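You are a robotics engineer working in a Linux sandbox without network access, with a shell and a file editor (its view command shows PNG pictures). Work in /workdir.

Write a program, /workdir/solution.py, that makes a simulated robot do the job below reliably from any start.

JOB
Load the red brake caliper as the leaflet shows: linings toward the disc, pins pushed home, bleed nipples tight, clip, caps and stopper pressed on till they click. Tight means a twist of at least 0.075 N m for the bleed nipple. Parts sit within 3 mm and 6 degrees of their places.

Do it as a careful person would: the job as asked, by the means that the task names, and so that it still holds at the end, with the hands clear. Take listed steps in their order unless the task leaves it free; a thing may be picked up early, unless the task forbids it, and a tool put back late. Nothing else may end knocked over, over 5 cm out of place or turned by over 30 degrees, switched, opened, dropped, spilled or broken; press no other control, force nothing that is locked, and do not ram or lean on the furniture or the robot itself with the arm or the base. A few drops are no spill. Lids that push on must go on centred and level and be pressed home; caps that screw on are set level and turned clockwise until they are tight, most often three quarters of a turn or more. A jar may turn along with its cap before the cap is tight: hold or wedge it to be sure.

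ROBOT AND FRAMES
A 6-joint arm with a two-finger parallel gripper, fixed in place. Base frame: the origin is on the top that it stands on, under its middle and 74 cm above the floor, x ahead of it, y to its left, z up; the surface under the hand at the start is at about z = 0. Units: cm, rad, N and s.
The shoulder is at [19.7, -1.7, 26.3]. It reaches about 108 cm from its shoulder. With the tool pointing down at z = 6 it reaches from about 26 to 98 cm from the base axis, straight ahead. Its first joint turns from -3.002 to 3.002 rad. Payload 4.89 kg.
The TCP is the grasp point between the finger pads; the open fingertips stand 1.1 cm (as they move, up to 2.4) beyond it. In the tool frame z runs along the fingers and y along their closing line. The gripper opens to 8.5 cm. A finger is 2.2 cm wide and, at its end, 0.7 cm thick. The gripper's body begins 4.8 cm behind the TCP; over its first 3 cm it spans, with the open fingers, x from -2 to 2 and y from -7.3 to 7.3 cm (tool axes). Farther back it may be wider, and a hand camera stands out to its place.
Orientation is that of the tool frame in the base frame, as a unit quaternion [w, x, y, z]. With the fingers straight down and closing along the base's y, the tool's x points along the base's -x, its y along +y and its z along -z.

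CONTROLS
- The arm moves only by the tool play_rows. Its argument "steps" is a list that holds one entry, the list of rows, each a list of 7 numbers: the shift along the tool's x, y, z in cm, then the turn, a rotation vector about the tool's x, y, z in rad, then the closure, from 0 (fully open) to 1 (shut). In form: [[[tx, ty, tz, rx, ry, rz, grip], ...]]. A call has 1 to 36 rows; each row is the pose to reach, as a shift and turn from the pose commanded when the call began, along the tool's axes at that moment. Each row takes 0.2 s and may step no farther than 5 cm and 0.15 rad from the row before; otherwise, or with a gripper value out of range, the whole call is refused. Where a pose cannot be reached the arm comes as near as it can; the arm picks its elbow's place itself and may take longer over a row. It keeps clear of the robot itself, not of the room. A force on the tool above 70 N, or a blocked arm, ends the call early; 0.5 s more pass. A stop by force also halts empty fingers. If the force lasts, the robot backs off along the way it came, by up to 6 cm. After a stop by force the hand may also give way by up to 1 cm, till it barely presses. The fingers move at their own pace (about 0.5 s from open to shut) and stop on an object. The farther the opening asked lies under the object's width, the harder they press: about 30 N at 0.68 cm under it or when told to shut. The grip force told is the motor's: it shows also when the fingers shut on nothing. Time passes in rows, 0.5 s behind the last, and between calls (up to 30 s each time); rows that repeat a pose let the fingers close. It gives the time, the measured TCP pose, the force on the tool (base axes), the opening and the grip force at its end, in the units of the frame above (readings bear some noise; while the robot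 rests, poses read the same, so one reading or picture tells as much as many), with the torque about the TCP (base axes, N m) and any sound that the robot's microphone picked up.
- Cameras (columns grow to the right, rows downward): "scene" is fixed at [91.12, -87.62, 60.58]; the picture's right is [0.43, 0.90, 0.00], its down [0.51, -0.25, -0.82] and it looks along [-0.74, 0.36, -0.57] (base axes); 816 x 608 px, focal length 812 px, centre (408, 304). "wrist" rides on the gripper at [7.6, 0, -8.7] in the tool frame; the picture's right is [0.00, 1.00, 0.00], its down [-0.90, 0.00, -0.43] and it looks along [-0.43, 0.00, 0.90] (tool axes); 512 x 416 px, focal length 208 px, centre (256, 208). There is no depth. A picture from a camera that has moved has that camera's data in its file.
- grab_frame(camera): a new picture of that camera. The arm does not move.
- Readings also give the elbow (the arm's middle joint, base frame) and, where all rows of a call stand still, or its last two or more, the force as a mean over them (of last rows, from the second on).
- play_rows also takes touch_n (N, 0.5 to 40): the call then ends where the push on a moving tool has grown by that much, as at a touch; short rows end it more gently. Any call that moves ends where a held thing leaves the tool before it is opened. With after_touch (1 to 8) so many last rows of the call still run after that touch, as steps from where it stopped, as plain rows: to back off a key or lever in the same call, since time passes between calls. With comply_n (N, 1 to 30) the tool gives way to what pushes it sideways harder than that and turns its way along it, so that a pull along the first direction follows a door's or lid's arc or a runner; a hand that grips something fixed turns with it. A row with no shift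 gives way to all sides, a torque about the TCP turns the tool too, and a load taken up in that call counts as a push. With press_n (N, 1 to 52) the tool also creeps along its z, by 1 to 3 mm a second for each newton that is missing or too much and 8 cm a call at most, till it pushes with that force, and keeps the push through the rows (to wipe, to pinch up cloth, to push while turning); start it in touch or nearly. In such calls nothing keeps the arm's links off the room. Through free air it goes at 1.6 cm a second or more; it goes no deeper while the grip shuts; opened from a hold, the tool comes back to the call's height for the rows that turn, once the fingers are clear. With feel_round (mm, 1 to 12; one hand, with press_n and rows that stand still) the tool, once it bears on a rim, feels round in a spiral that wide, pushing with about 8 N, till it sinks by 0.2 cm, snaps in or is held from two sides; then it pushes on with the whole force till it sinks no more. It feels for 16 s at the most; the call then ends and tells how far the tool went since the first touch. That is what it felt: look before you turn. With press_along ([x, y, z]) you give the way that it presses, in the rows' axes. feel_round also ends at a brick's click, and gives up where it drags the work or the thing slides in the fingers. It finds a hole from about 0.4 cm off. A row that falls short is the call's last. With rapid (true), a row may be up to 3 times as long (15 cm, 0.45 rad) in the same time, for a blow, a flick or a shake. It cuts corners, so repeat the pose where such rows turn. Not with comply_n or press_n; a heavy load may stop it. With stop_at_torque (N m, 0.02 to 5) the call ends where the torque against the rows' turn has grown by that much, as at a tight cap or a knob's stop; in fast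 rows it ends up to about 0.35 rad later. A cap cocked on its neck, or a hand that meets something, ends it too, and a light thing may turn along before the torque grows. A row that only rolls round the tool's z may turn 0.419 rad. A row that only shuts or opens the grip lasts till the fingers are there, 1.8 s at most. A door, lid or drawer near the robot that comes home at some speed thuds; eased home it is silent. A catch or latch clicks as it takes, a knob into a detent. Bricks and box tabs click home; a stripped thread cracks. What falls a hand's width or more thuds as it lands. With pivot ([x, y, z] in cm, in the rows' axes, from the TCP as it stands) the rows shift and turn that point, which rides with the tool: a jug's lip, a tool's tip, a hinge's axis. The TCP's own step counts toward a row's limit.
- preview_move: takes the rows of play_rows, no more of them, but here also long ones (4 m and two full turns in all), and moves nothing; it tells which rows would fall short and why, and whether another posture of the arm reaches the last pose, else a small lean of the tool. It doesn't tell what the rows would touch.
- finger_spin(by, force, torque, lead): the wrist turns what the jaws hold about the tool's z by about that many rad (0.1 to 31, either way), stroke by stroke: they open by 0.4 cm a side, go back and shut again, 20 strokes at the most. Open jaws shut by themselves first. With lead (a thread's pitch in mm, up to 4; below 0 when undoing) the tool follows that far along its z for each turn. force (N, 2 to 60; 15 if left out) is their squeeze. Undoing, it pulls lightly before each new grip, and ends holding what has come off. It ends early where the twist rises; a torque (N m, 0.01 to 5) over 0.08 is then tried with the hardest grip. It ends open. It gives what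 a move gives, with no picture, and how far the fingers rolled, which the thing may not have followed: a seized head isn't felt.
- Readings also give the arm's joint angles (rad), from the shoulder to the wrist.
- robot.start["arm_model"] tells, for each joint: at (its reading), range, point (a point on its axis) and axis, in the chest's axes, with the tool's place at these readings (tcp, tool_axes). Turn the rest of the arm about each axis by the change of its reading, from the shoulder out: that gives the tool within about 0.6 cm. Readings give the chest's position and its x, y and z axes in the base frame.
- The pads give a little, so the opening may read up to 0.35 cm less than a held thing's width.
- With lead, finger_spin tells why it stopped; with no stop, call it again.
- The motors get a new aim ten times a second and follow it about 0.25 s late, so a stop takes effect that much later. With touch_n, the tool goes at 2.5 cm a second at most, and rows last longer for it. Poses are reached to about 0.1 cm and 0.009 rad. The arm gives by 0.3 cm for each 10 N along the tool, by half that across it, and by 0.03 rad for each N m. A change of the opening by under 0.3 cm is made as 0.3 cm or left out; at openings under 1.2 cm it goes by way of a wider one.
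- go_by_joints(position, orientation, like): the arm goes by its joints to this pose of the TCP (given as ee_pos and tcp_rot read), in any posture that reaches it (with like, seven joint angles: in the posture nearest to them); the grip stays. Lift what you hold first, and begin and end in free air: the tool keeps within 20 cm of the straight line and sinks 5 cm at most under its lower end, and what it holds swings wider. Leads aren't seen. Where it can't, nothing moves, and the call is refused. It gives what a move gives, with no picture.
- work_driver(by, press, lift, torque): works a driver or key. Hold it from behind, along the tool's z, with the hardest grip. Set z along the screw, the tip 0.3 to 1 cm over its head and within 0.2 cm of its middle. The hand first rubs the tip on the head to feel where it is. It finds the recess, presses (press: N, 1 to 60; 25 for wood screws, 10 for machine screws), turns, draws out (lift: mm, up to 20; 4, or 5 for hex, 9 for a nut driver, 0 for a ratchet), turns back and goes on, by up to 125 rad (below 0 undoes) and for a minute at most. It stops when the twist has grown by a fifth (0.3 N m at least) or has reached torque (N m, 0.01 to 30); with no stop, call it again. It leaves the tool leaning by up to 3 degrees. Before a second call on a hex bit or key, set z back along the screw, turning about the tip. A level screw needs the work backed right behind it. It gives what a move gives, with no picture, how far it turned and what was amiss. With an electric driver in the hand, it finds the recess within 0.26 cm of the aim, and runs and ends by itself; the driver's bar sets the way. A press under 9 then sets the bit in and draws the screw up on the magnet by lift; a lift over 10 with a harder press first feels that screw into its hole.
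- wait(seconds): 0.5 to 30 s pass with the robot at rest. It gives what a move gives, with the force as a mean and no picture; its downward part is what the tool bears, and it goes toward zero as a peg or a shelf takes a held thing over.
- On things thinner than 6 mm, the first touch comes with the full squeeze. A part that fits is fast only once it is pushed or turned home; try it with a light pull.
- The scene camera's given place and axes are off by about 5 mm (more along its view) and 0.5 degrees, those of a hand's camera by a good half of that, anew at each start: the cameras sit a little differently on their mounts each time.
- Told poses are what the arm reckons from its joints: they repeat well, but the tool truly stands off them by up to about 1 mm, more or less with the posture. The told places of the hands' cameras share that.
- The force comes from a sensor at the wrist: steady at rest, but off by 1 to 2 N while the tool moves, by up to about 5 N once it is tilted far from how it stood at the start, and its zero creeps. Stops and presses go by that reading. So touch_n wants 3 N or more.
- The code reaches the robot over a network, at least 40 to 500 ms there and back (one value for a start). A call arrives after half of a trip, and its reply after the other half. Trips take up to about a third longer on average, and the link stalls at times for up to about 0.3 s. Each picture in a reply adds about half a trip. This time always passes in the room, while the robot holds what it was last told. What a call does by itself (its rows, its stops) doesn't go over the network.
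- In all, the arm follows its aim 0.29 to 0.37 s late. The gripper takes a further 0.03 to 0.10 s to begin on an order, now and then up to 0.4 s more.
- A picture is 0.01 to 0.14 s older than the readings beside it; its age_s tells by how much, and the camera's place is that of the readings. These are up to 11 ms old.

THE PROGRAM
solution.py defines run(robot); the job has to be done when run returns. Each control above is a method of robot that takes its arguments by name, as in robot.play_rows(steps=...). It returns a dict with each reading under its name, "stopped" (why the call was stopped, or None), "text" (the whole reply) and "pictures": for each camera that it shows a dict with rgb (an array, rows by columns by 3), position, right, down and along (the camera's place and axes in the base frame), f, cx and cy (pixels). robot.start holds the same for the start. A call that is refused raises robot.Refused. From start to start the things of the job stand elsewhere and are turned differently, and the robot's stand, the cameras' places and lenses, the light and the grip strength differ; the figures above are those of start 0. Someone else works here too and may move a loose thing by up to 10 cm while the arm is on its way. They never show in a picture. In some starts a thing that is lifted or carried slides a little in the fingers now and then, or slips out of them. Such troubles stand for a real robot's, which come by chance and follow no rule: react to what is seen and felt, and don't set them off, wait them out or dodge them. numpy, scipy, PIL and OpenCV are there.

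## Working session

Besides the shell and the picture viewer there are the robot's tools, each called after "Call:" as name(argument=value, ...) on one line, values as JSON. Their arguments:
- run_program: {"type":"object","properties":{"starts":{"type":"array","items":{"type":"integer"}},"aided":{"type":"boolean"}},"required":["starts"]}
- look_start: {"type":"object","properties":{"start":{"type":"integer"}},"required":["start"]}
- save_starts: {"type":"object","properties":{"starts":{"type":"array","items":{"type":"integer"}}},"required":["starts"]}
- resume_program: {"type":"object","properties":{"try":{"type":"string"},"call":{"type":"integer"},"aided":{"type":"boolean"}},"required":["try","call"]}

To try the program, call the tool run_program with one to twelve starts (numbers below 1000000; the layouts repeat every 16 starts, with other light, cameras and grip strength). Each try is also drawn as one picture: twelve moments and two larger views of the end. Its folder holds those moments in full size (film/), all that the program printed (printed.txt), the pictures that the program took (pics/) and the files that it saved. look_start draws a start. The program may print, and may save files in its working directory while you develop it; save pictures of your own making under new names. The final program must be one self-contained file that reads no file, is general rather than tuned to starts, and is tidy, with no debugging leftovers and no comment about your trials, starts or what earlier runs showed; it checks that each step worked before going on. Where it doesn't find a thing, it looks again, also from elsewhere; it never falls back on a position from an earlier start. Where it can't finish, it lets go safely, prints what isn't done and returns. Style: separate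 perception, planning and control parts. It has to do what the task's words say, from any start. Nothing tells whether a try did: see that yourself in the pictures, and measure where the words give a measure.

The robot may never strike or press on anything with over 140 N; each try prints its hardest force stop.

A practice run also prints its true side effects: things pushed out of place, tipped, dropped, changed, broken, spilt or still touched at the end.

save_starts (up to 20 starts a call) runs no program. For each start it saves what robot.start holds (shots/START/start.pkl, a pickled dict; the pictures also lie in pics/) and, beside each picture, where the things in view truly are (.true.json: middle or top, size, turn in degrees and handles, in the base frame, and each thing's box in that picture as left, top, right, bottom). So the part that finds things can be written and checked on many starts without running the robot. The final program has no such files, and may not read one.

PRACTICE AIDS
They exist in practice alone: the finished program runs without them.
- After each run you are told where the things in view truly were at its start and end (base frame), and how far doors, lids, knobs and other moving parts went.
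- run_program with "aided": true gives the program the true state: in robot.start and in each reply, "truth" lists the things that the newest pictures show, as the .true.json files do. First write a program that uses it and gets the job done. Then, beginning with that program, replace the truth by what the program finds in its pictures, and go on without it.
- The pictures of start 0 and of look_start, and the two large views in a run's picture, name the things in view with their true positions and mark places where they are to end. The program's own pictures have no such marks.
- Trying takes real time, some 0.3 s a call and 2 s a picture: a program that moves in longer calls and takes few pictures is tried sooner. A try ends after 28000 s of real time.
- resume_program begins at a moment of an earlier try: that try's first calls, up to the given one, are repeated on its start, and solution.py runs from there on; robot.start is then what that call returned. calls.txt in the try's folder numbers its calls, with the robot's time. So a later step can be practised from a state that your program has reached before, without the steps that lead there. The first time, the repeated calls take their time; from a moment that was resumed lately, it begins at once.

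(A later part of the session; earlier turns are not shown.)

```bash
cd /workdir; cat src/36_bench.py src/38_world.py
```

```text
def slide_to_best(rate, poses):
    """Slides and turns poses on the table toward the best rating."""
    dice = np.random.default_rng(0)
    for stride in np.geomspace(2.5, 0.15, 10):
        poses = poses[np.argsort(-rate(poses))[:10]]
        steps = stride * dice.normal(size=(10, 20, 6)) * (1, 1, 0, 0, 0, 0.04)
        poses = np.r_[poses, nudge(poses[:, None], steps).reshape(-1, 4, 4)]
    ratings = rate(poses)
    return poses[ratings.argmax()], ratings.max()


def spot_bench(view):
    """The bench's pose in a picture from afar, found by its colours, and a rating up to 1."""
    red, green, blue = cv2.split(np.log(cv2.GaussianBlur(np.float32(view.rgb), (0, 0), 1) + 12))
    is_red, is_blue = red - np.maximum(green, blue) > 0.45, blue - red > 0.25
    is_wood = ~is_red & (red - green > 0.09) & (green - blue > 0.13)
    is_dark = ~is_red & ~is_wood & (green < np.median(green) - 0.3)
    is_blue = cv2.dilate(np.uint8(is_blue), np.ones((7, 7), np.uint8))
    masks = cv2.GaussianBlur(np.float32(np.dstack([is_red, is_wood, is_dark, is_blue])), (0, 0), 1)
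    skin = np.concatenate([BENCH.skin[::7]] + [PAD.skin[::9] + (RACK_X, y, 4, 0, 0, 0, 0)
                                               for y in PAD_SLOTS])
    kinds = (skin[:, 6:] == (RED, WOOD, PLATE, BLUE)) * np.array([1, 0.6, 0.6, 1.5])

    def rate(poses):
        eyes = transform(inverse(poses), origin(view.camera)[None])
        facing = np.maximum(dot(unit(eyes - skin[:, :3]), skin[:, 3:6]), 0) * (skin[:, 2] > 0.1)
        pixels = view.project(transform(poses, skin[:, :3]))[0]
        hits = sample(masks, pixels) * view.shows(pixels)[..., None]
        return dot(facing, dot(hits, kinds)) / (facing @ kinds.sum(1))

    _, _, stats, centres = cv2.connectedComponentsWithStats(np.uint8(is_red))
    rays = view.rays(centres[1:][np.argsort(-stats[1:, cv2.CC_STAT_AREA])[:6]])
    rays = rays[rays[:, 2] < -0.1]
    if not len(rays):
        return None, 0
    places = (origin(view.camera) + rays * (4 - view.camera[2, 3]) / rays[:, 2:]) * (1, 1, 0)
    pose, rating = slide_to_best(rate, (shift(places)[:, None] @ turn(Z, circle(36))).reshape(-1, 4, 4))
    other, other_rating = slide_to_best(rate, np.tile(pose @ turn(Z, np.pi), (10, 1, 1)))
    return (pose, rating) if rating > other_rating else (other, other_rating)


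def spot_leaflet(views, bench):
    """The leaflet's pose behind the caliper: white within the rim of its page, and not beyond."""
    pairs = []
    for inset in (0.4, 1.2, 3):
        pairs += [(inset * PAGE + x * X, x * X - inset * Y) for x in range(-20, 21, 2)]
        pairs += [(up * PAGE + side * (21 - inset) * X, up * PAGE + side * (21 + inset) * X)
                  for up in (1, 3, 5, 7) for side in (-1, 1)]
    points, signs = np.reshape(pairs, (-1, 3)), np.tile([1, -1], len(pairs))
    views = [copy.copy(view).expect([bench]) for view in views]
    whites = [np.maximum(evidence(view, [PAPER])[0], 0) for view in views]

    def rate(poses):
        total = 0
        for view, white in zip(views, whites):
            pixels, depths = view.project(transform(poses, points))
            seen = view.shows(pixels) & (sample(view.depth, pixels) > depths - 2)
            both = np.repeat(seen[:, ::2] & seen[:, 1::2], 2, axis=1)
            total = total + (both * sample(white, pixels)) @ signs
        return total

    grid = np.mgrid[-16:17:4, 12:28:1.5, :1, :1, :1, -0.3:0.31:0.1].reshape(6, -1).T
    return slide_to_best(rate, bench.pose @ twist(grid))[0]


class Part:
    """A part, its last known pose if it has been seen, its seat and the way into that."""

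    def __init__(self, kind):
        self.kind, self.shape = kind, kind.shape
        self.pose = self.seat = self.way = None
        self.fast = False       # whether it was felt to go home
        self.done = False       # whether it was then also found in its seat
        self.misses = []        # the widths of the grips that failed to hold it
        self.letdowns = []      # where it seemed to be but could not be taken

    def gap(self):
        """How far the part stands before its seat; infinite if it is not on its way in."""
        if self.pose is None:
            return np.inf
        offset = origin(self.seat - self.pose)
        gap = dot(offset, self.way)
        turns = inverse(self.seat) @ self.pose @ self.kind.symmetries
        if (length(offset - gap * self.way) > 0.35 or not -0.35 < gap < self.kind.entry - 0.15
                or length(untwist(turns)[:, 3:]).min() > 16 * DEG):
            return np.inf
        return gap


def best_fit(shape, windows, poses, spread):
    """The pose out of many that best explains the pictures, drawn onto them, and its rating."""
    clues = [Clues(window, shape) for window in windows]
    pose = refine(clues, poses[merit(clues, poses)[0].argmax()], spread)
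    support, most = merit(clues, pose[None])
    return pose, support[0] / most[0]


def looseness(pose, slack, *motions):
    """The covariance of a pose that is a little loose all round and freer in some motions."""
    spread = np.diag([slack] * 3 + [slack / 3] * 3) ** 2
    for pivot, glide, axis in motions:
        motion = np.r_[glide + np.cross(axis, origin(pose) - pivot), axis]
        spread += np.outer(motion, motion)
    return spread


def levelled(kind, pose, terrain):
    """The pose close to a given one in which a part lies on a level top, if there is one."""
    for rest in kind.rests:
        turned = pose @ kind.symmetries
        ups = rotate(turned, rest[2, :3])
        nearest = ups[:, 2].argmax()
        level = nudge(turned[nearest], np.r_[0, 0, 0, np.cross(ups[nearest], Z)])
        feet = transform(level, np.r_[kind.shape.corners, kind.shape.skin[:, :3]])
        floor = feet[:, 2] - terrain.above(feet, terrain.height)
        borne = transform(inverse(level), feet[floor > floor.max() - 0.05])
        if ups[nearest, 2] > np.cos(12 * DEG) and (
                len(borne) == len(feet) or kind.perches and length(borne.mean(0)) < 1.5):
            yield shift(0, 0, floor.max() + rest[2, 3] - level[2, 3]) @ level


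class World:
    """What is known of the bench, of the parts and of the cameras."""

    def __init__(self, bench):
        self.mount, self.table, self.overview = np.eye(4), None, None
        self.parts = [Part(kind) for kind in KINDS for _ in kind.seats]
        self.place_bench(bench)

    def place_bench(self, pose):
        """Expects the larger parts in their racks and the leaflet anywhere behind the caliper."""
        self.bench, self.leaflet = Body(BENCH, pose), Body(LEAFLET_ZONE, pose)
        for kind in KINDS:
            for part, seat in zip(self.of(kind), kind.seats):
                part.seat, part.way = pose @ seat, rotate(pose, kind.way)
            for part, store in zip(self.of(kind), kind.stores):
                part.pose = pose @ store

    def of(self, kind):
        return [part for part in self.parts if part.kind is kind]

    def free_stores(self, part):
        """The racks for a part that no other part stands in."""
        return [store for store in (self.bench.pose @ store for store in part.kind.stores)
                if all(length(origin(store - other.pose)) > 3 for other in self.bodies(part))]

    def bodies(self, without=None):
        parts = [part for part in self.parts if part is not without and part.pose is not None]
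        return [self.bench, self.leaflet, Body(STAND, np.eye(4))] + parts

    def terrain(self, without=None):
        return Terrain(self.bench.pose, self.bodies(without))

    def learn_bench(self, views):
        """Fits the bench and the wrist camera, and notes the table's colour. Rates the fit."""
        guesses = self.bench.pose @ shift(np.r_[[0 * X], ring(0 * X, Z, 0.9, 6)])
        pose, self.mount, agreement = max((calibrate(views, guess, self.bodies()[2:])
                                           for guess in guesses), key=lambda fit: fit[2])
        self.place_bench(pose)
        for view in views:
            view.camera = view.told @ self.mount
        self.table = table_colour([view.expect(self.bodies()) for view in views], pose)
        for view in views:
            view.table = self.table
        return agreement

    def learn_scene(self, view):
        """Fits the scene camera to the known bench."""
        seen_at, rating = spot_bench(view)
        if rating > 0.3 and length(origin(self.bench.pose - seen_at)) < 6:
            view.camera = shift(origin(self.bench.pose - seen_at)) @ view.camera
        for reach in (6, 4, 3, 2, 2):
            seen = Body(BENCH, self.bench.pose)
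            polish(seen, [([view.expect(self.bodies())], reach)],
                   np.diag([0.5] * 3 + [0.004] * 3) ** 2)
            view.camera = self.bench.pose @ inverse(seen.pose) @ view.camera
        view.table, self.overview = table_colour([view], self.bench.pose), view

    def fallen(self, part):
        """A part's pose once it has sunk onto what lies under it."""
        terrain = self.terrain(part)
        drop = terrain.above(transform(part.pose, part.shape.feet), terrain.narrowed).min()
        return shift(0, 0, -max(drop, 0)) @ part.pose

    def candidates(self, part, views, count):
        """Poses at which the pictures may show a part, the likeliest first, and their ratings."""
        bodies, terrain, shape = self.bodies(part), self.terrain(part), part.shape
        fits = [examine(shape, views, bodies, terrain, spot, 0.25 * shape.radius)
                for spot in sightings(shape, views, bodies, terrain, count)]
        return sorted((fit for fit in fits if fit[1] > 0.1), key=lambda fit: -fit[1])

    def fit_in_place(self, part, views, poses, spread):
        """The best of some poses of a part, and a rating; the lowest if it is out of sight."""
        reach = part.shape.radius + np.ptp(origin(poses), axis=0).max() / 2 + 1
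        windows = best_views(views, origin(poses).mean(0), reach, self.bodies(part), 4, share=-1)
        return best_fit(part.shape, windows, poses, spread) if windows else (poses[0], -np.inf)

    def has_moved(self, part, view):
        """Whether a picture shows that a part is no longer where it was."""
        pose, rating = self.fit_in_place(part, [view], part.pose[None], looseness(part.pose, 0.12))
        return rating > -np.inf and (rating < 0 or length(origin(pose - part.pose)) > 0.4)

    def berths(self, part, pose):
        """The ways for a part to stand in its seat or in a rack near a pose.

        Each is a set of poses, their covariance, how much doubt is allowed in their favour,
        and how well the part shows there.
        """
        kind, still = part.kind, np.zeros(3)
        if length(origin(part.pose - part.seat)) < kind.entry + part.shape.radius:
            gaps = np.arange(-0.1, kind.entry, 0.1)[:, None, None]
            rolls = turn(Z, np.arange(0, 60 if part.shape is NIPPLE else 1, 10) * DEG)
            yield ((shift(-gaps * part.way) @ part.seat @ rolls).reshape(-1, 4, 4),
                   looseness(part.seat, 0.12), 0.2 * kind.clarity * (part.gap() < np.inf),
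                   kind.clarity)
        for store in self.free_stores(part):
            runner = rotate(store, Z if part.shape is PIN else X)
            if length(np.cross(origin(pose - store), runner)) < 2.5 and length(origin(pose - store)) < 7:
                leans = turn(X, np.array([0, -4, 4] if part.shape is SHIM else [0]) * DEG)
                stands = store @ shift(0, 0, -3.3) @ leans @ shift(0, 0, 3.3)
                slides = shift(np.arange(-3, 3.01, 0.1)[:, None, None] * runner)
                yield stands, looseness(store, 0.015), 0.04 + 0.06 / kind.clarity, 1
                yield ((slides @ stands).reshape(-1, 4, 4),
                       looseness(store, 0.015, (still, 0.1 * runner, still)), 0.06 / kind.clarity, 1)

    def fit_lying(self, part, views):
        """A part's pose near its last one, and a rating; the usual ways to rest are favoured."""
        def usual(poses, spread, favour, clarity):
            fit, support = self.fit_in_place(part, views, poses, spread)
            return fit, support + favour, clarity

        terrain, still = self.terrain(part), np.zeros(3)
        pose, rating = examine(part.shape, views, self.bodies(part), terrain, origin(part.pose),
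                               0.25 * part.shape.radius, [part.pose])
        fits = [(pose, rating, 1)]
        for level in levelled(part.kind, pose, terrain) if pose is not None else ():
            glides = [(still, 0.2 * X, still), (still, 0.2 * Y, still), (origin(level), still, 0.1 * Z)]
            fits.append(usual(level[None], looseness(level, 0.005, *glides), 0.06, 1))
        fits += [usual(*berth) for berth in self.berths(part, part.pose if pose is None else pose)]
        pose, rating, clarity = max(fits, key=lambda fit: fit[1])
        return pose, rating / clarity

    def fit_held(self, part, views, tool, grasp):
        """The pose of the part in the hand, and a rating.

        It is taken to have slid or swung down under its weight only if that shows clearly.
        """
        pads, shape = tool @ shift(0, 0, fingertip(grasp.width) - 0.5), part.shape
        windows = [view.window(origin(pads), 2 * shape.radius + 2) for view in views]
        windows = [window.expect(self.bodies(part)) for window in windows if window]
        falls = unit(-np.array([grasp.tool, tool])[:, 2, :3] * (1, 0, 1))
        slides = shift(np.arange(0, 2.5 if shape is PAD else 1.01, 0.1)[:, None, None] * falls)
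        levers = np.cross(origin(inverse(pads) @ part.pose), falls)[:, 1] * (shape in (PAD, PIN))
        swings = turn(Y, np.r_[0, np.outer(levers, np.arange(0.004, 0.12, 0.004)).ravel()])
        rolls = turn(Z, np.array([0, 30] if shape is NIPPLE else [0]) * DEG)
        poses = (pads @ slides.reshape(-1, 1, 4, 4) @ swings @ inverse(pads) @ part.pose).reshape(-1, 4, 4)
        support, most = merit([Clues(window, shape) for window in windows],
                              (poses[:, None] @ rolls).reshape(-1, 4, 4))
        ratings = (support / most[0]).reshape(len(poses), -1).max(1)
        corners = transform(poses[[0, ratings.argmax()]], shape.corners)
        pixels = max(length(np.subtract(*view.project(corners)[0])).max() for view in windows)
        best = ratings.argmax() if pixels > 3.6 and ratings.max() > max(ratings[0] + 0.12, 0.25) else 0
        if grasp.width < 4:
            return poses[best], ratings[best]
        (across, closing, along), still = tool[:3, :3].T, np.zeros(3)
        play = looseness(poses[best], 0.06, (still, 0.2 * across, still), (still, 0.2 * along, still),
                         (origin(pads), still, 0.06 * closing))
        return best_fit(shape, windows, poses[best][None], play)
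```

```bash
cd /workdir; cat src/50_hand.py src/52_scout.py
```

```text
# ======================================================================================
# Control
# ======================================================================================

def tool_pose(reply):
    return rigid(Rotation.from_quat(np.roll(reply["tcp_rot"], -1)).as_matrix(), reply["ee_pos"])


class Hand:
    """Sends motions to the robot and keeps its latest readings."""

    def __init__(self, robot):
        self.robot, self.clicks, self.laden = robot, 0, False
        self._read(robot.start)
        self.aim, self.asked, self.unloaded = self.pose, min(self.opening, OPEN), self.force

    def _read(self, reply):
        self.pose, self.opening = tool_pose(reply), reply["opening"]
        self.force, self.stopped = np.array(reply["ft_force"]), reply["stopped"]
        self.joints = np.array(reply["joint angles"])
        self.clicks += any(word in str(reply.get("heard")) for word in ("snap", "click"))
        self.short = any(key.startswith("out of reach") for key in reply)

    def _call(self, control, **arguments):
        try:
            reply = getattr(self.robot, control)(**arguments)
        except self.robot.Refused as refusal:
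            raise Trouble(f"the robot refused a move: {refusal}") from None
        self._read(reply)
        if self.laden and "left the tool" in str(self.stopped):
            self.aim = self.pose
            raise Slipped("it slipped out of the fingers")
        return reply

    def body(self):
        return Body(gripper(round(min(self.opening, OPEN), 1)), self.pose)

    def picture(self, camera):
        return self.robot.grab_frame(camera=camera)["pictures"][camera]

    def play(self, path, **options):
        """Follows a path. Tells whether it got to the end of it."""
        path, closure = np.array(path), float(np.clip(1 - self.asked / OPEN, 0, 1))
        while len(path):
            rows = untwist(inverse(self.aim) @ path[:36])
            count = np.argmax(np.r_[length(rows[:, 3:]) > 2.6, True])
            self._call("play_rows", steps=[[row + [closure] for row in rows[:count].tolist()]],
                       **options)
            if "on the row's line" in str(self.stopped):
                way = unit(origin(path[count - 1] - self.aim))
                self.aim = shift(way * dot(origin(self.pose - self.aim), way)) @ self.aim
                return False
            if self.stopped or self.short:
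                self.aim = self.pose
                return False
            self.aim, path = path[count - 1], path[count:]
        return True

    def glide(self, goal, stride=1.0, **options):
        """Moves along a straight line. Tells whether it got there."""
        step = untwist(inverse(self.aim) @ goal)
        count = int(max(length(step[:3]) / stride, length(step[3:]) / 0.1)) + 1
        return self.play(self.aim @ twist(np.linspace(0, step, count + 1)[1:]), **options)

    def hop(self, pose, joints):
        """Goes to a pose by the joints, in the posture nearest to the given one."""
        orientation = np.roll(Rotation.from_matrix(pose[:3, :3]).as_quat(), 1)
        self._call("go_by_joints", position=origin(pose).tolist(),
                   orientation=orientation.tolist(), like=joints.tolist())
        self.aim = self.pose
        if self.stopped:
            raise Trouble(f"the arm was stopped on its way: {self.stopped}")

    def set_opening(self, opening):
        if opening != self.asked:
            self.asked, self.laden = opening, False
            self.play([self.aim])

    def squeeze(self, width):
        """Grips hard. Wide jaws are not told to shut, lest their tips run on into the table."""
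        self.set_opening(width - 1.1 if width > 3 else 0)
        self.laden = True

    def note_free_air(self):
        """Zeroes the force, and draws the aim, which every stop blurs, toward the measured pose."""
        self.aim = self.aim @ twist(0.25 * untwist(inverse(self.aim) @ self.pose))
        self.unloaded = self.force

    def resistance(self, way):
        return dot(self.unloaded - self.force, way)

    def sideways_push(self, way):
        return length(np.cross(self.unloaded - self.force, way))

    def advance(self, goal, limit=4, stride=0.15):
        """Moves straight on till something resists with that force. Tells whether nothing did."""
        way = unit(origin(goal) - origin(self.aim))
        for _ in range(8):
            if self.glide(goal, stride, touch_n=limit) and self.resistance(way) < limit:
                return True
            if self.short or "blocked" in str(self.stopped):
                self.glide(shift(-0.5 * way) @ self.aim)
                raise Trouble("the arm did not get to its place")
            ahead = dot(origin(goal) - origin(self.aim), way)
            self.glide(shift(min(0.1 + 0.04 * limit, ahead) * way) @ self.aim, 0.15)
            if self.resistance(way) > 0.8 * limit:
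                break
        self.ease_off(way)
        return False

    def press(self, way, force):
        """Pushes on till it clicks or the force is reached. Tells how far it then had got."""
        clicks = self.clicks
        for _ in range(force // 3 + 8):
            if self.clicks > clicks or self.resistance(way) > force:
                break
            self.glide(shift(0.18 * way) @ self.aim, 0.1)
        deepest = self.pose
        self.ease_off(way)
        return deepest

    def ease_off(self, way):
        """Takes back as much of the aim as the arm has not been able to follow."""
        lag = max(dot(origin(self.aim) - origin(self.pose), way), 0)
        self.glide(shift(-lag * way) @ self.aim, 0.3)

    def spin(self, angle, torque):
        """Screws in what lies between the jaws. Tells whether the torque came, and after how far."""
        reply = self._call("finger_spin", by=angle, force=15, torque=torque, lead=1.0)
        self.aim, self.asked = self.pose, self.opening
        return "rose to the torque" in str(self.stopped), abs(reply.get("fingers rolled", 0))


class Scout:
    """Moves the hand through free air and keeps the world up to date with its camera."""
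    # Heading and pitch in degrees, and distance, of the views that calibrate the camera.
    ROUND_THE_CALIPER = ((-140, 0, 20), (-90, -18, 21), (-90, 25, 19), (0, -15, 22), (0, 45, 22),
                         (90, 45, 21), (120, 10, 20))
    SURE, LIKELY = 0.3, 0.18

    def __init__(self, hand, planner):
        self.hand, self.planner, self.world = hand, planner, None

    def travel(self, goal, terrain, load=None):
        """Goes to a pose through free air."""
        hand = self.hand
        for _ in range(3):
            routes = self.planner.routes(terrain, hand.aim, goal, round(hand.opening, 1), load)
            path = next(routes, None)
            if path is None:
                break
            if hand.play(path):
                hand.note_free_air()
                return
            if hand.stopped:
                raise Trouble(f"the arm was stopped on its way: {hand.stopped}")
            hand.glide(shift(0, 0, 4) @ hand.pose, 2)
        self.planner.shunned.append(goal)
        raise Trouble("the arm did not get to its place")

    def lack_of_room(self):
        """How far the hand has to rise till it can open and shut without touching anything."""
        terrain, tools = self.world.terrain(), self.hand.aim[None]
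        return 1.5 - min(self.planner.headroom(terrain, tools, opening)[0]
                         for opening in (0, 4.5, OPEN))

    def hover(self, tool, opening):
        """Takes the empty hand to a pose, with the fingers set to an opening."""
        lacking = self.lack_of_room()
        if lacking > 0.7:
            self.hand.glide(shift(0, 0, lacking) @ self.hand.aim, 3)
        self.hand.set_opening(opening)
        self.travel(tool, self.world.terrain())

    def withdraw(self):
        """Lifts the hand clear of the work, as far as the arm can."""
        with suppress(Trouble):
            self.hand.glide(shift(0, 0, max(25 - self.hand.aim[2, 3], 0)) @ self.hand.aim, 3)

    def view(self):
        hand, world = self.hand.body(), self.world
        return View(self.hand.picture("wrist"), [hand], world.mount, world.table)

    def side_view(self):
        hand, first = self.hand.body(), self.world.overview
        return View(self.hand.picture("scene"), [hand], inverse(first.told) @ first.camera,
                    first.table)

    def tour(self, tools, terrain):
        """Pictures from those of the poses that can be reached."""
        views = []
        self.hand.set_opening(OPEN)
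        for tool in tools:
            try:
                self.travel(tool, terrain)
            except Trouble:
                if self.hand.stopped:
                    raise
            else:
                views.append(self.view())
        if not views:
            raise Lost("found no place to look from")
        return views

    def look_at(self, spots, heights, count, part=None):
        """Pictures of some spots, or of the part that they outline."""
        terrain, cover = self.world.terrain(), self.world.terrain(part)
        spots = spots + np.maximum(0.5 - cover.above(spots, cover.height), 0)[:, None] * Z
        return self.tour(self.planner.viewpoints(terrain, cover, self.hand.pose, spots, heights,
                                                 count, part is not None), terrain)

    def close_ups(self, part, count=3):
        corners = transform(part.pose, part.shape.corners)
        octants = rotate(part.pose, np.array(list(itertools.product((-1, 1), repeat=3))))
        spots = np.r_[corners[np.argmax(corners @ octants.T, 0)], [origin(part.pose)]]
        return self.look_at(spots, np.array([11.5, 14, 17, 21]) + 0.8 * part.shape.radius, count,
                            part)

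    def sweep(self, frame, reach, heights, count):
        """Pictures of the table within some reach to each side of a frame."""
        grid = np.mgrid[-1:1:17j, -1:1:13j, :1].reshape(3, -1).T * (*reach, 0)
        spots = transform(frame, grid)
        return self.look_at(spots[within_bounds(self.world.bodies(), spots)], heights, count)

    def unfold(self):
        """Brings the arm into its working posture, by moves that the robot finds clear."""
        try:
            for joints in self.planner.arm.unfolding(self.hand.joints):
                self.hand.hop(self.planner.arm.tool(joints), joints)
        except Trouble as trouble:
            raise Trouble(f"the arm cannot get clear of its mast: {trouble}") from None

    def glimpses(self):
        """Pictures in which to seek the bench: from where the arm is, then from all round."""
        hand = self.hand
        for lookout in (None, *self.planner.lookouts(hand.pose)):
            if lookout is not None:
                hand.glide(shift(0, 0, lookout[2, 3] - hand.aim[2, 3]) @ hand.aim, 4)
                hand.play(self.planner.line(hand.aim, lookout))
            yield from (View(hand.picture(camera)) for camera in ("scene", "wrist"))

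    def round_the_caliper(self, pose):
        """Pictures of a supposed caliper from above and, if it is there, from close by."""
        self.world = World(pose)
        above = self.planner.aimed(pose @ shift(0, 0, 4), -90, 25, 38)
        top, = self.tour([shift(0, 0, max(32 - above[2, 3], 0)) @ above], self.world.terrain())
        pose, rating = spot_bench(top)
        if rating < self.SURE:
            raise Lost("the caliper is not there")
        self.world.place_bench(pose)
        terrain = self.world.terrain()
        tools = np.array([self.planner.aimed(pose @ shift(0, 0, 4), *outlook)
                          for outlook in self.ROUND_THE_CALIPER])
        return self.tour(tools[self.planner.allows(terrain, tools)], terrain) + [top]

    def find_bench(self):
        """Finds the caliper and fits both cameras to it. Gives the pictures taken of it."""
        overview = View(self.hand.picture("scene"))
        for glimpse in self.glimpses():
            pose, rating = spot_bench(glimpse)
            try:
                views = self.round_the_caliper(pose) if rating > self.SURE else []
            except Lost:
                continue
            if views and self.world.learn_bench(views) > 0.35:
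                self.world.learn_scene(overview)
                return views
        raise Trouble("cannot find the caliper")

    def survey(self):
        """Learns where the bench, the leaflet and the loose parts are."""
        views, world = self.find_bench(), self.world
        views += self.sweep(world.bench.pose @ shift(3, -1.5, 0), (30, 19.5), (22, 28), 8)
        world.leaflet = Body(LEAFLET, spot_leaflet(views, world.bench))
        for part in sorted(world.parts, key=lambda part: part.shape is CAP):
            if part.pose is None:
                part.pose = next((pose for pose, _ in world.candidates(part, views, 5)), None)

    def confirm(self, part):
        """Fits a part anew to close-ups of where it is thought to be. Tells how sure that is."""
        for _ in range(3):
            try:
                pose, rating = self.world.fit_lying(part, self.close_ups(part))
            except Lost:
                return 0
            if rating <= 0:
                break
            moved, part.pose = length(origin(pose - part.pose)), pose
            if moved < 3 or rating < 0.1:
                break
        return rating

    def guesses(self, part):
        """Poses that a part may have: its last one, those round about, then those anywhere."""
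        bench, sweeps = self.world.bench.pose, []
        if part.pose is not None:
            sweeps.append((rigid(bench[:3, :3], origin(part.pose) * (1, 1, 0)), (12, 12), (20, 26), 4))
            yield part.pose
        sweeps += [(bench @ shift(1, -5, 0), (41, 30), (22, 28), 12),
                   (bench @ shift(3, -1.5, 0), (32, 21), (16, 19), 14)]
        for sweep in sweeps:
            views = self.sweep(*sweep)
            fits = self.world.candidates(part, views, 4 + len(views) // 2)
            yield from (pose for pose, _ in fits[:3])

    def locate(self, part):
        """Finds a part's exact pose, wherever it has got to."""
        fits = []
        for part.pose in self.guesses(part):
            rating = self.confirm(part)
            doubt = 0.06 * sum(length(origin(part.pose) - spot) < 2 for spot in part.letdowns)
            if rating - doubt > self.SURE:
                return
            if rating > self.LIKELY:
                fits.append((rating - doubt, part.pose))
        part.pose = max(fits, key=lambda fit: fit[0], default=(0, None))[1]
        if part.pose is None:
            raise Lost("cannot find it")
```

```bash
cd /workdir; cat src/54_job.py; cat dev/dv.py; cat dev/t_rate.py; cat build.sh
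```

```text
class Fitting:
    """The work of getting one part into its seat."""
    TORQUE = 0.18

    def __init__(self, scout, part):
        self.scout, self.hand, self.world = scout, scout.hand, scout.world
        self.part, self.kind, self.seat = part, part.kind, part.seat
        self.way, self.grasp = part.way, None
        self.patience = 24      # how many more steps may be spent on the part
        self.fumbles = 0        # how often in a row it could not be taken
        self.pushes = 0         # how often it was pushed or turned since it was put in

    def planner(self):
        return GripPlanner(self.scout.planner, self.world, self.part)

    def carry_out(self):
        """Takes one step after the other with the part, till it is home."""
        self.part.done = False
        while self.patience > 0:
            self.patience -= 1
            try:
                self.step()
            except Lost:
                break
            except Trouble as trouble:
                print(f"{self.kind.name}: {trouble}")
            finally:
                with suppress(Trouble):
                    self.let_go()
            if self.part.done:
                return
        raise Trouble(f"could not fit the {self.kind.name}")

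    def step(self):
        """A part that is captive in the caliper is checked by touch, any other by sight as well."""
        part = self.part
        if not (self.kind.captive and part.gap() < np.inf and (part.fast or self.pushes < 2)):
            self.scout.locate(part)
        if part.fast and part.gap() < (0.6 if self.pushes > 1 else 0.3):
            part.done = True
        elif part.gap() == np.inf or self.pushes > 2 and not part.fast:
            self.transfer()
        else:
            self.drive_home()

    def transfer(self):
        """Takes the part to its seat, or lays it down if it needs another grip or another look."""
        planner, part, around = self.planner(), self.part, self.world.terrain()
        grasp, balked = planner.grasp(part.pose, around), self.pushes > 1
        part.fast, self.pushes = False, 0
        part.letdowns.append(origin(part.pose))
        if part.gap() == np.inf and (grasp is None or self.fumbles > 1):
            self.drag(*planner.drag(part.pose, around))
            return
        if grasp is None:
            raise Trouble("found no way to take it out")
        self.take(grasp)
        part.letdowns.pop()
        places = planner.seats + planner.stages
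        if balked or not self.deliver(planner, lambda: planner.place(grasp, places)):
            self.scout.planner.shunned.append(grasp.tool)
            if not any(self.deliver(planner, lambda: planner.rest(grasp)) for _ in range(2)):
                self.set_down(planner)

    def drag(self, tool, pull):
        """Draws the part under the fingertips to where the fingers can get round it."""
        hand, self.fumbles = self.hand, 0
        self.scout.hover(shift(0, 0, 3) @ tool, 0)
        self.scout.planner.shunned.append(tool)
        if hand.advance(shift(0, 0, -0.6) @ tool):
            raise Trouble("it has been moved")
        if hand.pose[2, 3] > tool[2, 3] + 0.8:
            raise Trouble("the hand met something")
        hand.glide(shift(0, 0, -0.2) @ hand.aim)
        hand.glide(shift(pull) @ hand.aim, 0.3, touch_n=20)
        self.part.pose = shift(0.5 * pull) @ self.part.pose

    def deliver(self, planner, choose):
        """Carries the part to the place chosen for its present hold. Tells whether it is there."""
        for _ in range(4):
            place = choose()
            if place is None:
                return False
            before = planner.way_in(place)[0] @ inverse(self.grasp.held)
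            if not self.carry(shift(0, 0, 1.5) @ before, planner.terrain):
                return False
            if self.check_hold() < 0.25:
                break
        if self.insert(planner, place):
            return True
        if place.gap is None:
            self.scout.planner.shunned.append(place.pose @ inverse(self.grasp.held))
        self.patience -= 2
        return False

    def carry(self, tool, terrain):
        """Moves the hand with the part through free air. Tells whether it got there."""
        try:
            self.scout.travel(tool, terrain, Body(self.kind.shape, self.grasp.held))
        except Slipped:
            raise
        except Trouble:
            return False
        return True

    def set_down(self, planner):
        """Lowers the part, turned as it is, till it touches: on a bare spot if it can get there."""
        hand = self.hand
        self.carry(shift(planner.free_spot() + 9 * Z - origin(hand.aim @ self.grasp.held)) @ hand.aim,
                   planner.terrain)
        hand.advance(shift(0, 0, -hand.aim[2, 3]) @ hand.aim, 5, 0.4)

    def take(self, grasp):
        hand, part, terrain = self.hand, self.part, self.world.terrain()
        lacking = 1 - self.scout.planner.headroom(terrain, grasp.tool[None], grasp.opening)[0]
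        self.scout.hover(shift(0, 0, max(lacking, 2)) @ grasp.tool, grasp.opening)
        tried_here = any(length(origin(part.pose) - spot) < 0.3 for spot in part.letdowns[:-1])
        if not tried_here and self.world.has_moved(part, self.scout.view()):
            raise Trouble("it has been moved")
        self.fumbles += 1
        self.lower(grasp.tool)
        if part.shape is SHIM and grasp.width > 1:
            self.graze(grasp)
        hand.squeeze(grasp.width)
        self.grasp = grasp
        if not grasp.holds(hand.opening):
            self.scout.planner.shunned.append(grasp.tool)
            part.misses.append(grasp.width)
            raise Trouble("the fingers missed it")
        grasp.held = shift(dot(origin(grasp.tool - hand.pose), hand.pose[:3, :3].T) * (1, 0, 1)
                           ) @ grasp.held
        out = 2.5 * Z if part.gap() == np.inf else (part.gap() - self.kind.entry - 1) * self.way
        if not hand.advance(shift(out) @ hand.aim, 12, 0.4):
            raise Trouble("it is stuck")
        self.check_hold()
        self.fumbles = 0

    def graze(self, grasp):
        """Sets the hand so high that its fingertips, which advance as they shut, just touch down."""
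        hand, advance = self.hand, fingertip(grasp.width) - fingertip(grasp.opening)
        hand.advance(shift(0, 0, -advance - 0.4) @ grasp.tool, 3, 0.08)
        hand.glide(shift(0, 0, advance * np.cos(tilt(hand.aim))) @ hand.aim)

    def lower(self, tool):
        """Lowers the empty hand to a pose beside the part."""
        hand = self.hand
        with suppress(Trouble):
            if hand.advance(shift(0, 0, 1.5) @ tool, 5, 0.4):
                if hand.advance(tool) or hand.pose[2, 3] < tool[2, 3] + 0.12:
                    return
        self.scout.planner.shunned.append(tool)
        raise Trouble("the hand met something")

    def check_hold(self):
        """Measures how the part sits in the fingers. Tells how far it has moved there."""
        hand, grasp, part = self.hand, self.grasp, self.part
        part.pose = before = hand.pose @ grasp.held
        if hand.opening < grasp.width and not grasp.holds(hand.opening):
            raise Slipped("it is no longer in the fingers")
        if part.shape is SHIM and grasp.width < 1:      # it stands edge-on to the wrist camera
            return 0
        views = [self.scout.view()] + [self.scout.side_view() for _ in range(self.kind.captive)]
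        part.pose, _ = self.world.fit_held(part, views, hand.pose, grasp)
        grasp.held = inverse(hand.pose) @ part.pose
        return length(transform(part.pose, part.shape.corners)
                      - transform(before, part.shape.corners)).max()

    def insert(self, planner, place):
        """Feels the part into a place, as far as the fingers can take it. Tells whether it went."""
        hand, kind, way, clicks = self.hand, self.kind, place.way, self.hand.clicks
        before, *goals = planner.way_in(place) @ inverse(self.grasp.held)
        if not hand.advance(before, 5, 0.4):
            return False
        aside, snug = np.zeros(3), place.gap is None or not kind.captive
        for goal in goals:
            for aside in aside + planner.offsets(way):
                last = hand.aim
                hand.glide(shift(aside - dot(origin(goal - last), way) * way) @ goal, 0.15)
                if snug and hand.sideways_push(way) > 7:
                    hand.glide(shift(0.25 * way) @ last, 0.15)
                    break
                free = hand.advance(shift(aside) @ goal, kind.nudge)
                if free or dot(origin(goals[-1] - hand.pose), way) < place.caught:
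                    break
                hand.glide(shift(-0.25 * way) @ hand.aim)
            else:
                hand.advance(shift(aside) @ before, 12, 0.4)
                return False
        if kind.clicks and place.gap == 0 and tilt(hand.pose) < 20 * DEG:
            hand.press(way, kind.push)
        self.part.fast = hand.clicks > clicks
        return True

    def let_go(self):
        """Opens the fingers, if they hold the part, and lifts the hand clear."""
        hand, grasp, part = self.hand, self.grasp, self.part
        if grasp is not None:
            part.pose, self.grasp = hand.pose @ grasp.held, None
            if part.gap() == np.inf:
                part.pose = self.world.fallen(part)
            hand.set_opening(float(np.clip(max(grasp.width, hand.opening) + 0.5, 1.3, OPEN)))
        lacking = 0 if part.done else self.scout.lack_of_room()
        clear = shift(0, 0, lacking) @ hand.aim
        for opening in (hand.asked, hand.asked + 0.6, hand.asked + 1.5, 0) if lacking > 0 else ():
            hand.set_opening(min(opening, OPEN))
            if hand.advance(clear, 12, 0.4):
                break

    def drive_home(self):
        planner, self.pushes = self.planner(), self.pushes + 1
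        if self.kind.shape is NIPPLE:
            self.screw(planner.over(origin(self.seat) - 0.1 * Z, 2.6))
        else:
            self.poke(planner.poke())

    def poke(self, tool):
        """Pushes the part home with the shut fingers, and feels how far in it is."""
        hand, part, clicks = self.hand, self.part, self.hand.clicks
        before = shift(-(part.gap() + 0.8) * self.way) @ tool
        self.scout.hover(shift(0, 0, 2) @ before, 0)
        if not hand.advance(before, 5, 0.4) and self.way[2] > -0.5:
            part.pose = shift(-1.5 * self.way) @ part.pose
            raise Trouble("the fingers met something")
        if hand.advance(shift(0.6 * self.way) @ tool) and hand.clicks == clicks:
            part.pose = None
            raise Trouble("it is not in its seat")
        gap = dot(origin(tool - hand.press(self.way, self.kind.push)), self.way)
        hand.glide(shift(-0.5 * self.way) @ hand.aim)
        part.pose = shift(-max(gap, 0) * self.way) @ self.seat
        part.fast = hand.clicks > clicks or gap < 0.15

    def screw(self, tool):
        """Turns the nipple till it is tight, and till it stays so at a second try."""
        hand = self.hand
        self.scout.hover(shift(0, 0, 3.5) @ tool, 2.6)
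        self.lower(tool)
        for _ in range(8):
            tight, rolled = hand.spin(2 * np.pi, self.TORQUE)
            self.part.fast = tight and rolled < 0.5
            if self.part.fast:
                return
            hand.glide(rigid(hand.aim[:3, :3], origin(tool)))
        raise Trouble("it does not come tight")


def run(robot):
    """Fits the parts in the leaflet's order, then looks the uppermost ones over once more."""
    scout = Scout(Hand(robot), Planner(robot.start))
    try:
        scout.unfold()
        scout.survey()
        parts = scout.world.parts
        for part in parts + [part for part in parts if part.kind.clicks]:
            Fitting(scout, part).carry_out()
    except Exception as trouble:
        parts = scout.world.parts if scout.world else [Part(kind) for kind in KINDS]
        print(f"Stopped: {trouble}. Not done:",
              ", ".join(part.kind.name for part in parts if not part.done))
    scout.withdraw()
"""dev helpers: load the source parts into one namespace"""
import glob,os,pickle,sys,time
import numpy as np,cv2
np.set_printoptions(precision=3,suppress=True,linewidth=170)
for _f in sorted(glob.glob('/workdir/src/*.py')): exec(compile(open(_f).read(),_f,'exec'))
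if os.path.exists('/workdir/tmp/v.png'): os.remove('/workdir/tmp/v.png')
def show(ims,cols,name='/workdir/tmp/v.png'):
    h=max(i.shape[0] for i in ims);w=max(i.shape[1] for i in ims)
    ims=[cv2.copyMakeBorder(i,0,h-i.shape[0],0,w-i.shape[1],0) for i in ims]
    while len(ims)%cols: ims.append(ims[0]*0)
    cv2.imwrite(name,np.vstack([np.hstack(ims[i:i+cols]) for i in range(0,len(ims),cols)]))
def bgr(rgb,gamma=.7): return (255*(np.asarray(rgb)[...,::-1]/255.).clip(0,1)**gamma).astype('u1').copy()
def label(im,t): cv2.putText(im,str(t),(3,14),0,.5,(0,255,255),1); return im
def records(run):
    f=open(f'/workdir/runs/{run}/rec.pkl','rb'); out=[]
    while True:
        try: out.append(pickle.load(f))
        except (EOFError,pickle.UnpicklingError): return out
DATA=[f'011_start{k}' for k in (32,33,34,35,36,37,38,39,40,42,43)]+[f'013_start{k}' for k in range(44,49)]
def true_bench(T):
    pins=[t for t in T if t['name']=='pad pin']; yaw=pins[0]['yaw']*DEG
    B=turn(Z,yaw); O=np.mean(np.unique([t['centre'] for t in pins],axis=0),0)-B[:3,:3]@[16.81,6.4,0]; O[2]=0; return shift(O)@B
def load(run,mount=np.eye(4)):
    R=records(run); st=R[0][2]; V=[]; last=st
    for n,k,o in R[1:]:
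        if isinstance(o,str): continue
        if 'ee_pos' in o: last=o
        if n=='grab_frame' and 'wrist' in o['pictures']:
            v=View(o['pictures']['wrist'],[Body(gripper(round(min(last['opening'],8.5),1)),tool_pose(last))],mount); v.tag=k['tag']; v.truth=o.get('truth'); v.tool=tool_pose(last); V.append(v)
    return st,V
def wire(im,view,body,col=(0,255,0),s=1,off=(0,0)):
    e=body.shape.edges; eye=transform(inverse(body.pose),origin(view.camera)[None])[0]
    a,b=(dot(e[:,k:k+3],eye-e[:,:3])>0 for k in(6,9)); e=e[(a!=b)|(a&(e[:,13]>0))]; e=e[~self_hidden(body.shape,eye,e[:,:3])]
    p,d=view.project(transform(body.pose,e[:,:3]))
    for q in ((p[d>1]+.5-off)*s-.5): cv2.circle(im,tuple(np.round(q*8).astype(int)),5,col,-1,cv2.LINE_AA,3)
    return im
def crop(view,c,half,size=200,bodies=(),gamma=.7,img=None):
    p,d=view.project(np.array(c)); h=int(half*view.focal/max(d,3))+1; x,y=np.round(p).astype(int)-h; s=size/(2*h)
    im=cv2.warpAffine(bgr(view.rgb,gamma) if img is None else img,np.array([[s,0,(.5-x)*s-.5],[0,s,(.5-y)*s-.5]]),(size,size),flags=cv2.INTER_CUBIC)
    for b in bodies: wire(im,view,b,s=s,off=(x,y))
    return im
SH={'dust cap':CAP,'bleed nipple':NIPPLE,'spring clip':CLIP,'port stopper':STOPPER,'caliper pad':PAD,'pad shim':SHIM,'pad pin':PIN}
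def setup(run):
    m,P=pickle.load(open('/workdir/tmp/cal.pkl','rb'))[run]; st,V=load(run,m); B=P
    fixed=[Body(BENCH,P)]+[Body(PAD,B@shift(-18.5,v,4.05)) for v in(-4.1,.7)]+[Body(SHIM,B@shift(-18.5,v,4.6)) for v in(5.7,9.9)]+[Body(PIN,B@shift(u,6.4,2.3)@turn(X,np.pi/2)) for u in(15,18.6)]
    tb=table_colour([copy.copy(v).expect(fixed) for v in V if v.tag in('top','cal')],B)
    for v in V: v.table=tb
    return st,V,B,fixed
def fits(run):
    f=open(f'/workdir/runs/{run}/fits.pkl','rb'); out=[]
    while True:
        try: out.append(pickle.load(f))
        except (EOFError,pickle.UnpicklingError): return out
class Try:
    def __init__(s,run): s.run=run; s.R=records(run); s.F=fits(run)
    def view(s,i,w):
        last=next(o for n,k,o in s.R[i::-1] if not isinstance(o,str) and 'ee_pos' in o); o=s.R[i][2]
        cam,=o['pictures']; v=View(o['pictures'][cam],[Body(gripper(round(min(last['opening'],8.5),1)),tool_pose(last))],*((w.mount,w.table) if cam=='wrist' else w.scene)); v.truth=o.get('truth'); v.tool=tool_pose(last); return v
    def case(s,n,name=None):
        return s.open(next(f for f in s.F if f[1]>=n and name in(None,f[0])))
    def open(s,f):
        name,n,st,ip,ids,a,o=f; w=World(st['bench']); w.leaflet=Body(LEAFLET,st['leaf']); w.mount,w.table,w.scene=st['mount'],st['table'],st.get('scene')
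        for p,q in zip(w.parts,st['parts']): p.pose=q
        return w,w.parts[ip],[s.view(i,w) for i in ids],a,o
def evim(win,shape): return (127+127*np.max(evidence(win,[s.material for s in shape.solids]),0)).astype('u1')[...,None].repeat(3,2)
def cases(name,kinds,runs='*'):
    for fn in sorted(glob.glob(f'/workdir/tmp/cases/{runs}.pkl')):
        for c in pickle.load(open(fn,'rb')):
            nm,n,st,ip,ids,a,o=c['f']
            if nm!=name or c['kind'] not in kinds: continue
            w=World(st['bench']); w.leaflet=Body(LEAFLET,st['leaf']); w.mount,w.table=st['mount'],st['table']
            for p,q in zip(w.parts,st['parts']): p.pose=q
            V=[]
            for pc,last in c['pics']:
                cam,=pc; V.append(View(pc[cam],[Body(gripper(round(min(last['opening'],8.5),1)),tool_pose(last))],*((w.mount,w.table) if cam=='wrist' else st['scene'])))
            yield f"{c['run'].replace('_start',':')}:{n}",w,w.parts[ip],V,a,o,c['truth']
import re,glob,sys,numpy as np,collections
np.set_printoptions(precision=2,suppress=True,linewidth=200)
D=collections.defaultdict(lambda:([],[],[]))
for fn in sum([glob.glob(f'/workdir/runs/{k}_*/log.txt') for k in sys.argv[1:]],[]):
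    if '031_start109' in fn: continue
    for l in open(fn):
        m=re.match(r'\s+(\d+) fit_lying ([a-z ]+) \[(.*?)\] z.*r=(\S+) .*truth-est \[(.*?)\]',l)
        if m:
            e=np.linalg.norm(np.array(m[5].split(),float)); p=np.array(m[3].split(),float); r=float(m[4])
            D[m[2]][0 if e<.4 else 1 if p[2]<5 else 2].append(r)
for k,(a,b,c) in D.items(): print(k,len(a),'true',np.percentile(a,[0,2,10,50]),'false low',np.sort(b)[::-1][:6],'false high',np.sort(c)[::-1][:4])
#!/bin/bash
cd /workdir; if [ "$1" = final ]; then cat src/*.py > solution.py; else cat src/*.py dev/rec.py dev/trace.py $1 > solution.py; fi; python3 -m pyflakes solution.py 2>/dev/null; python3 -c "import ast;ast.parse(open('/workdir/solution.py').read())"
```

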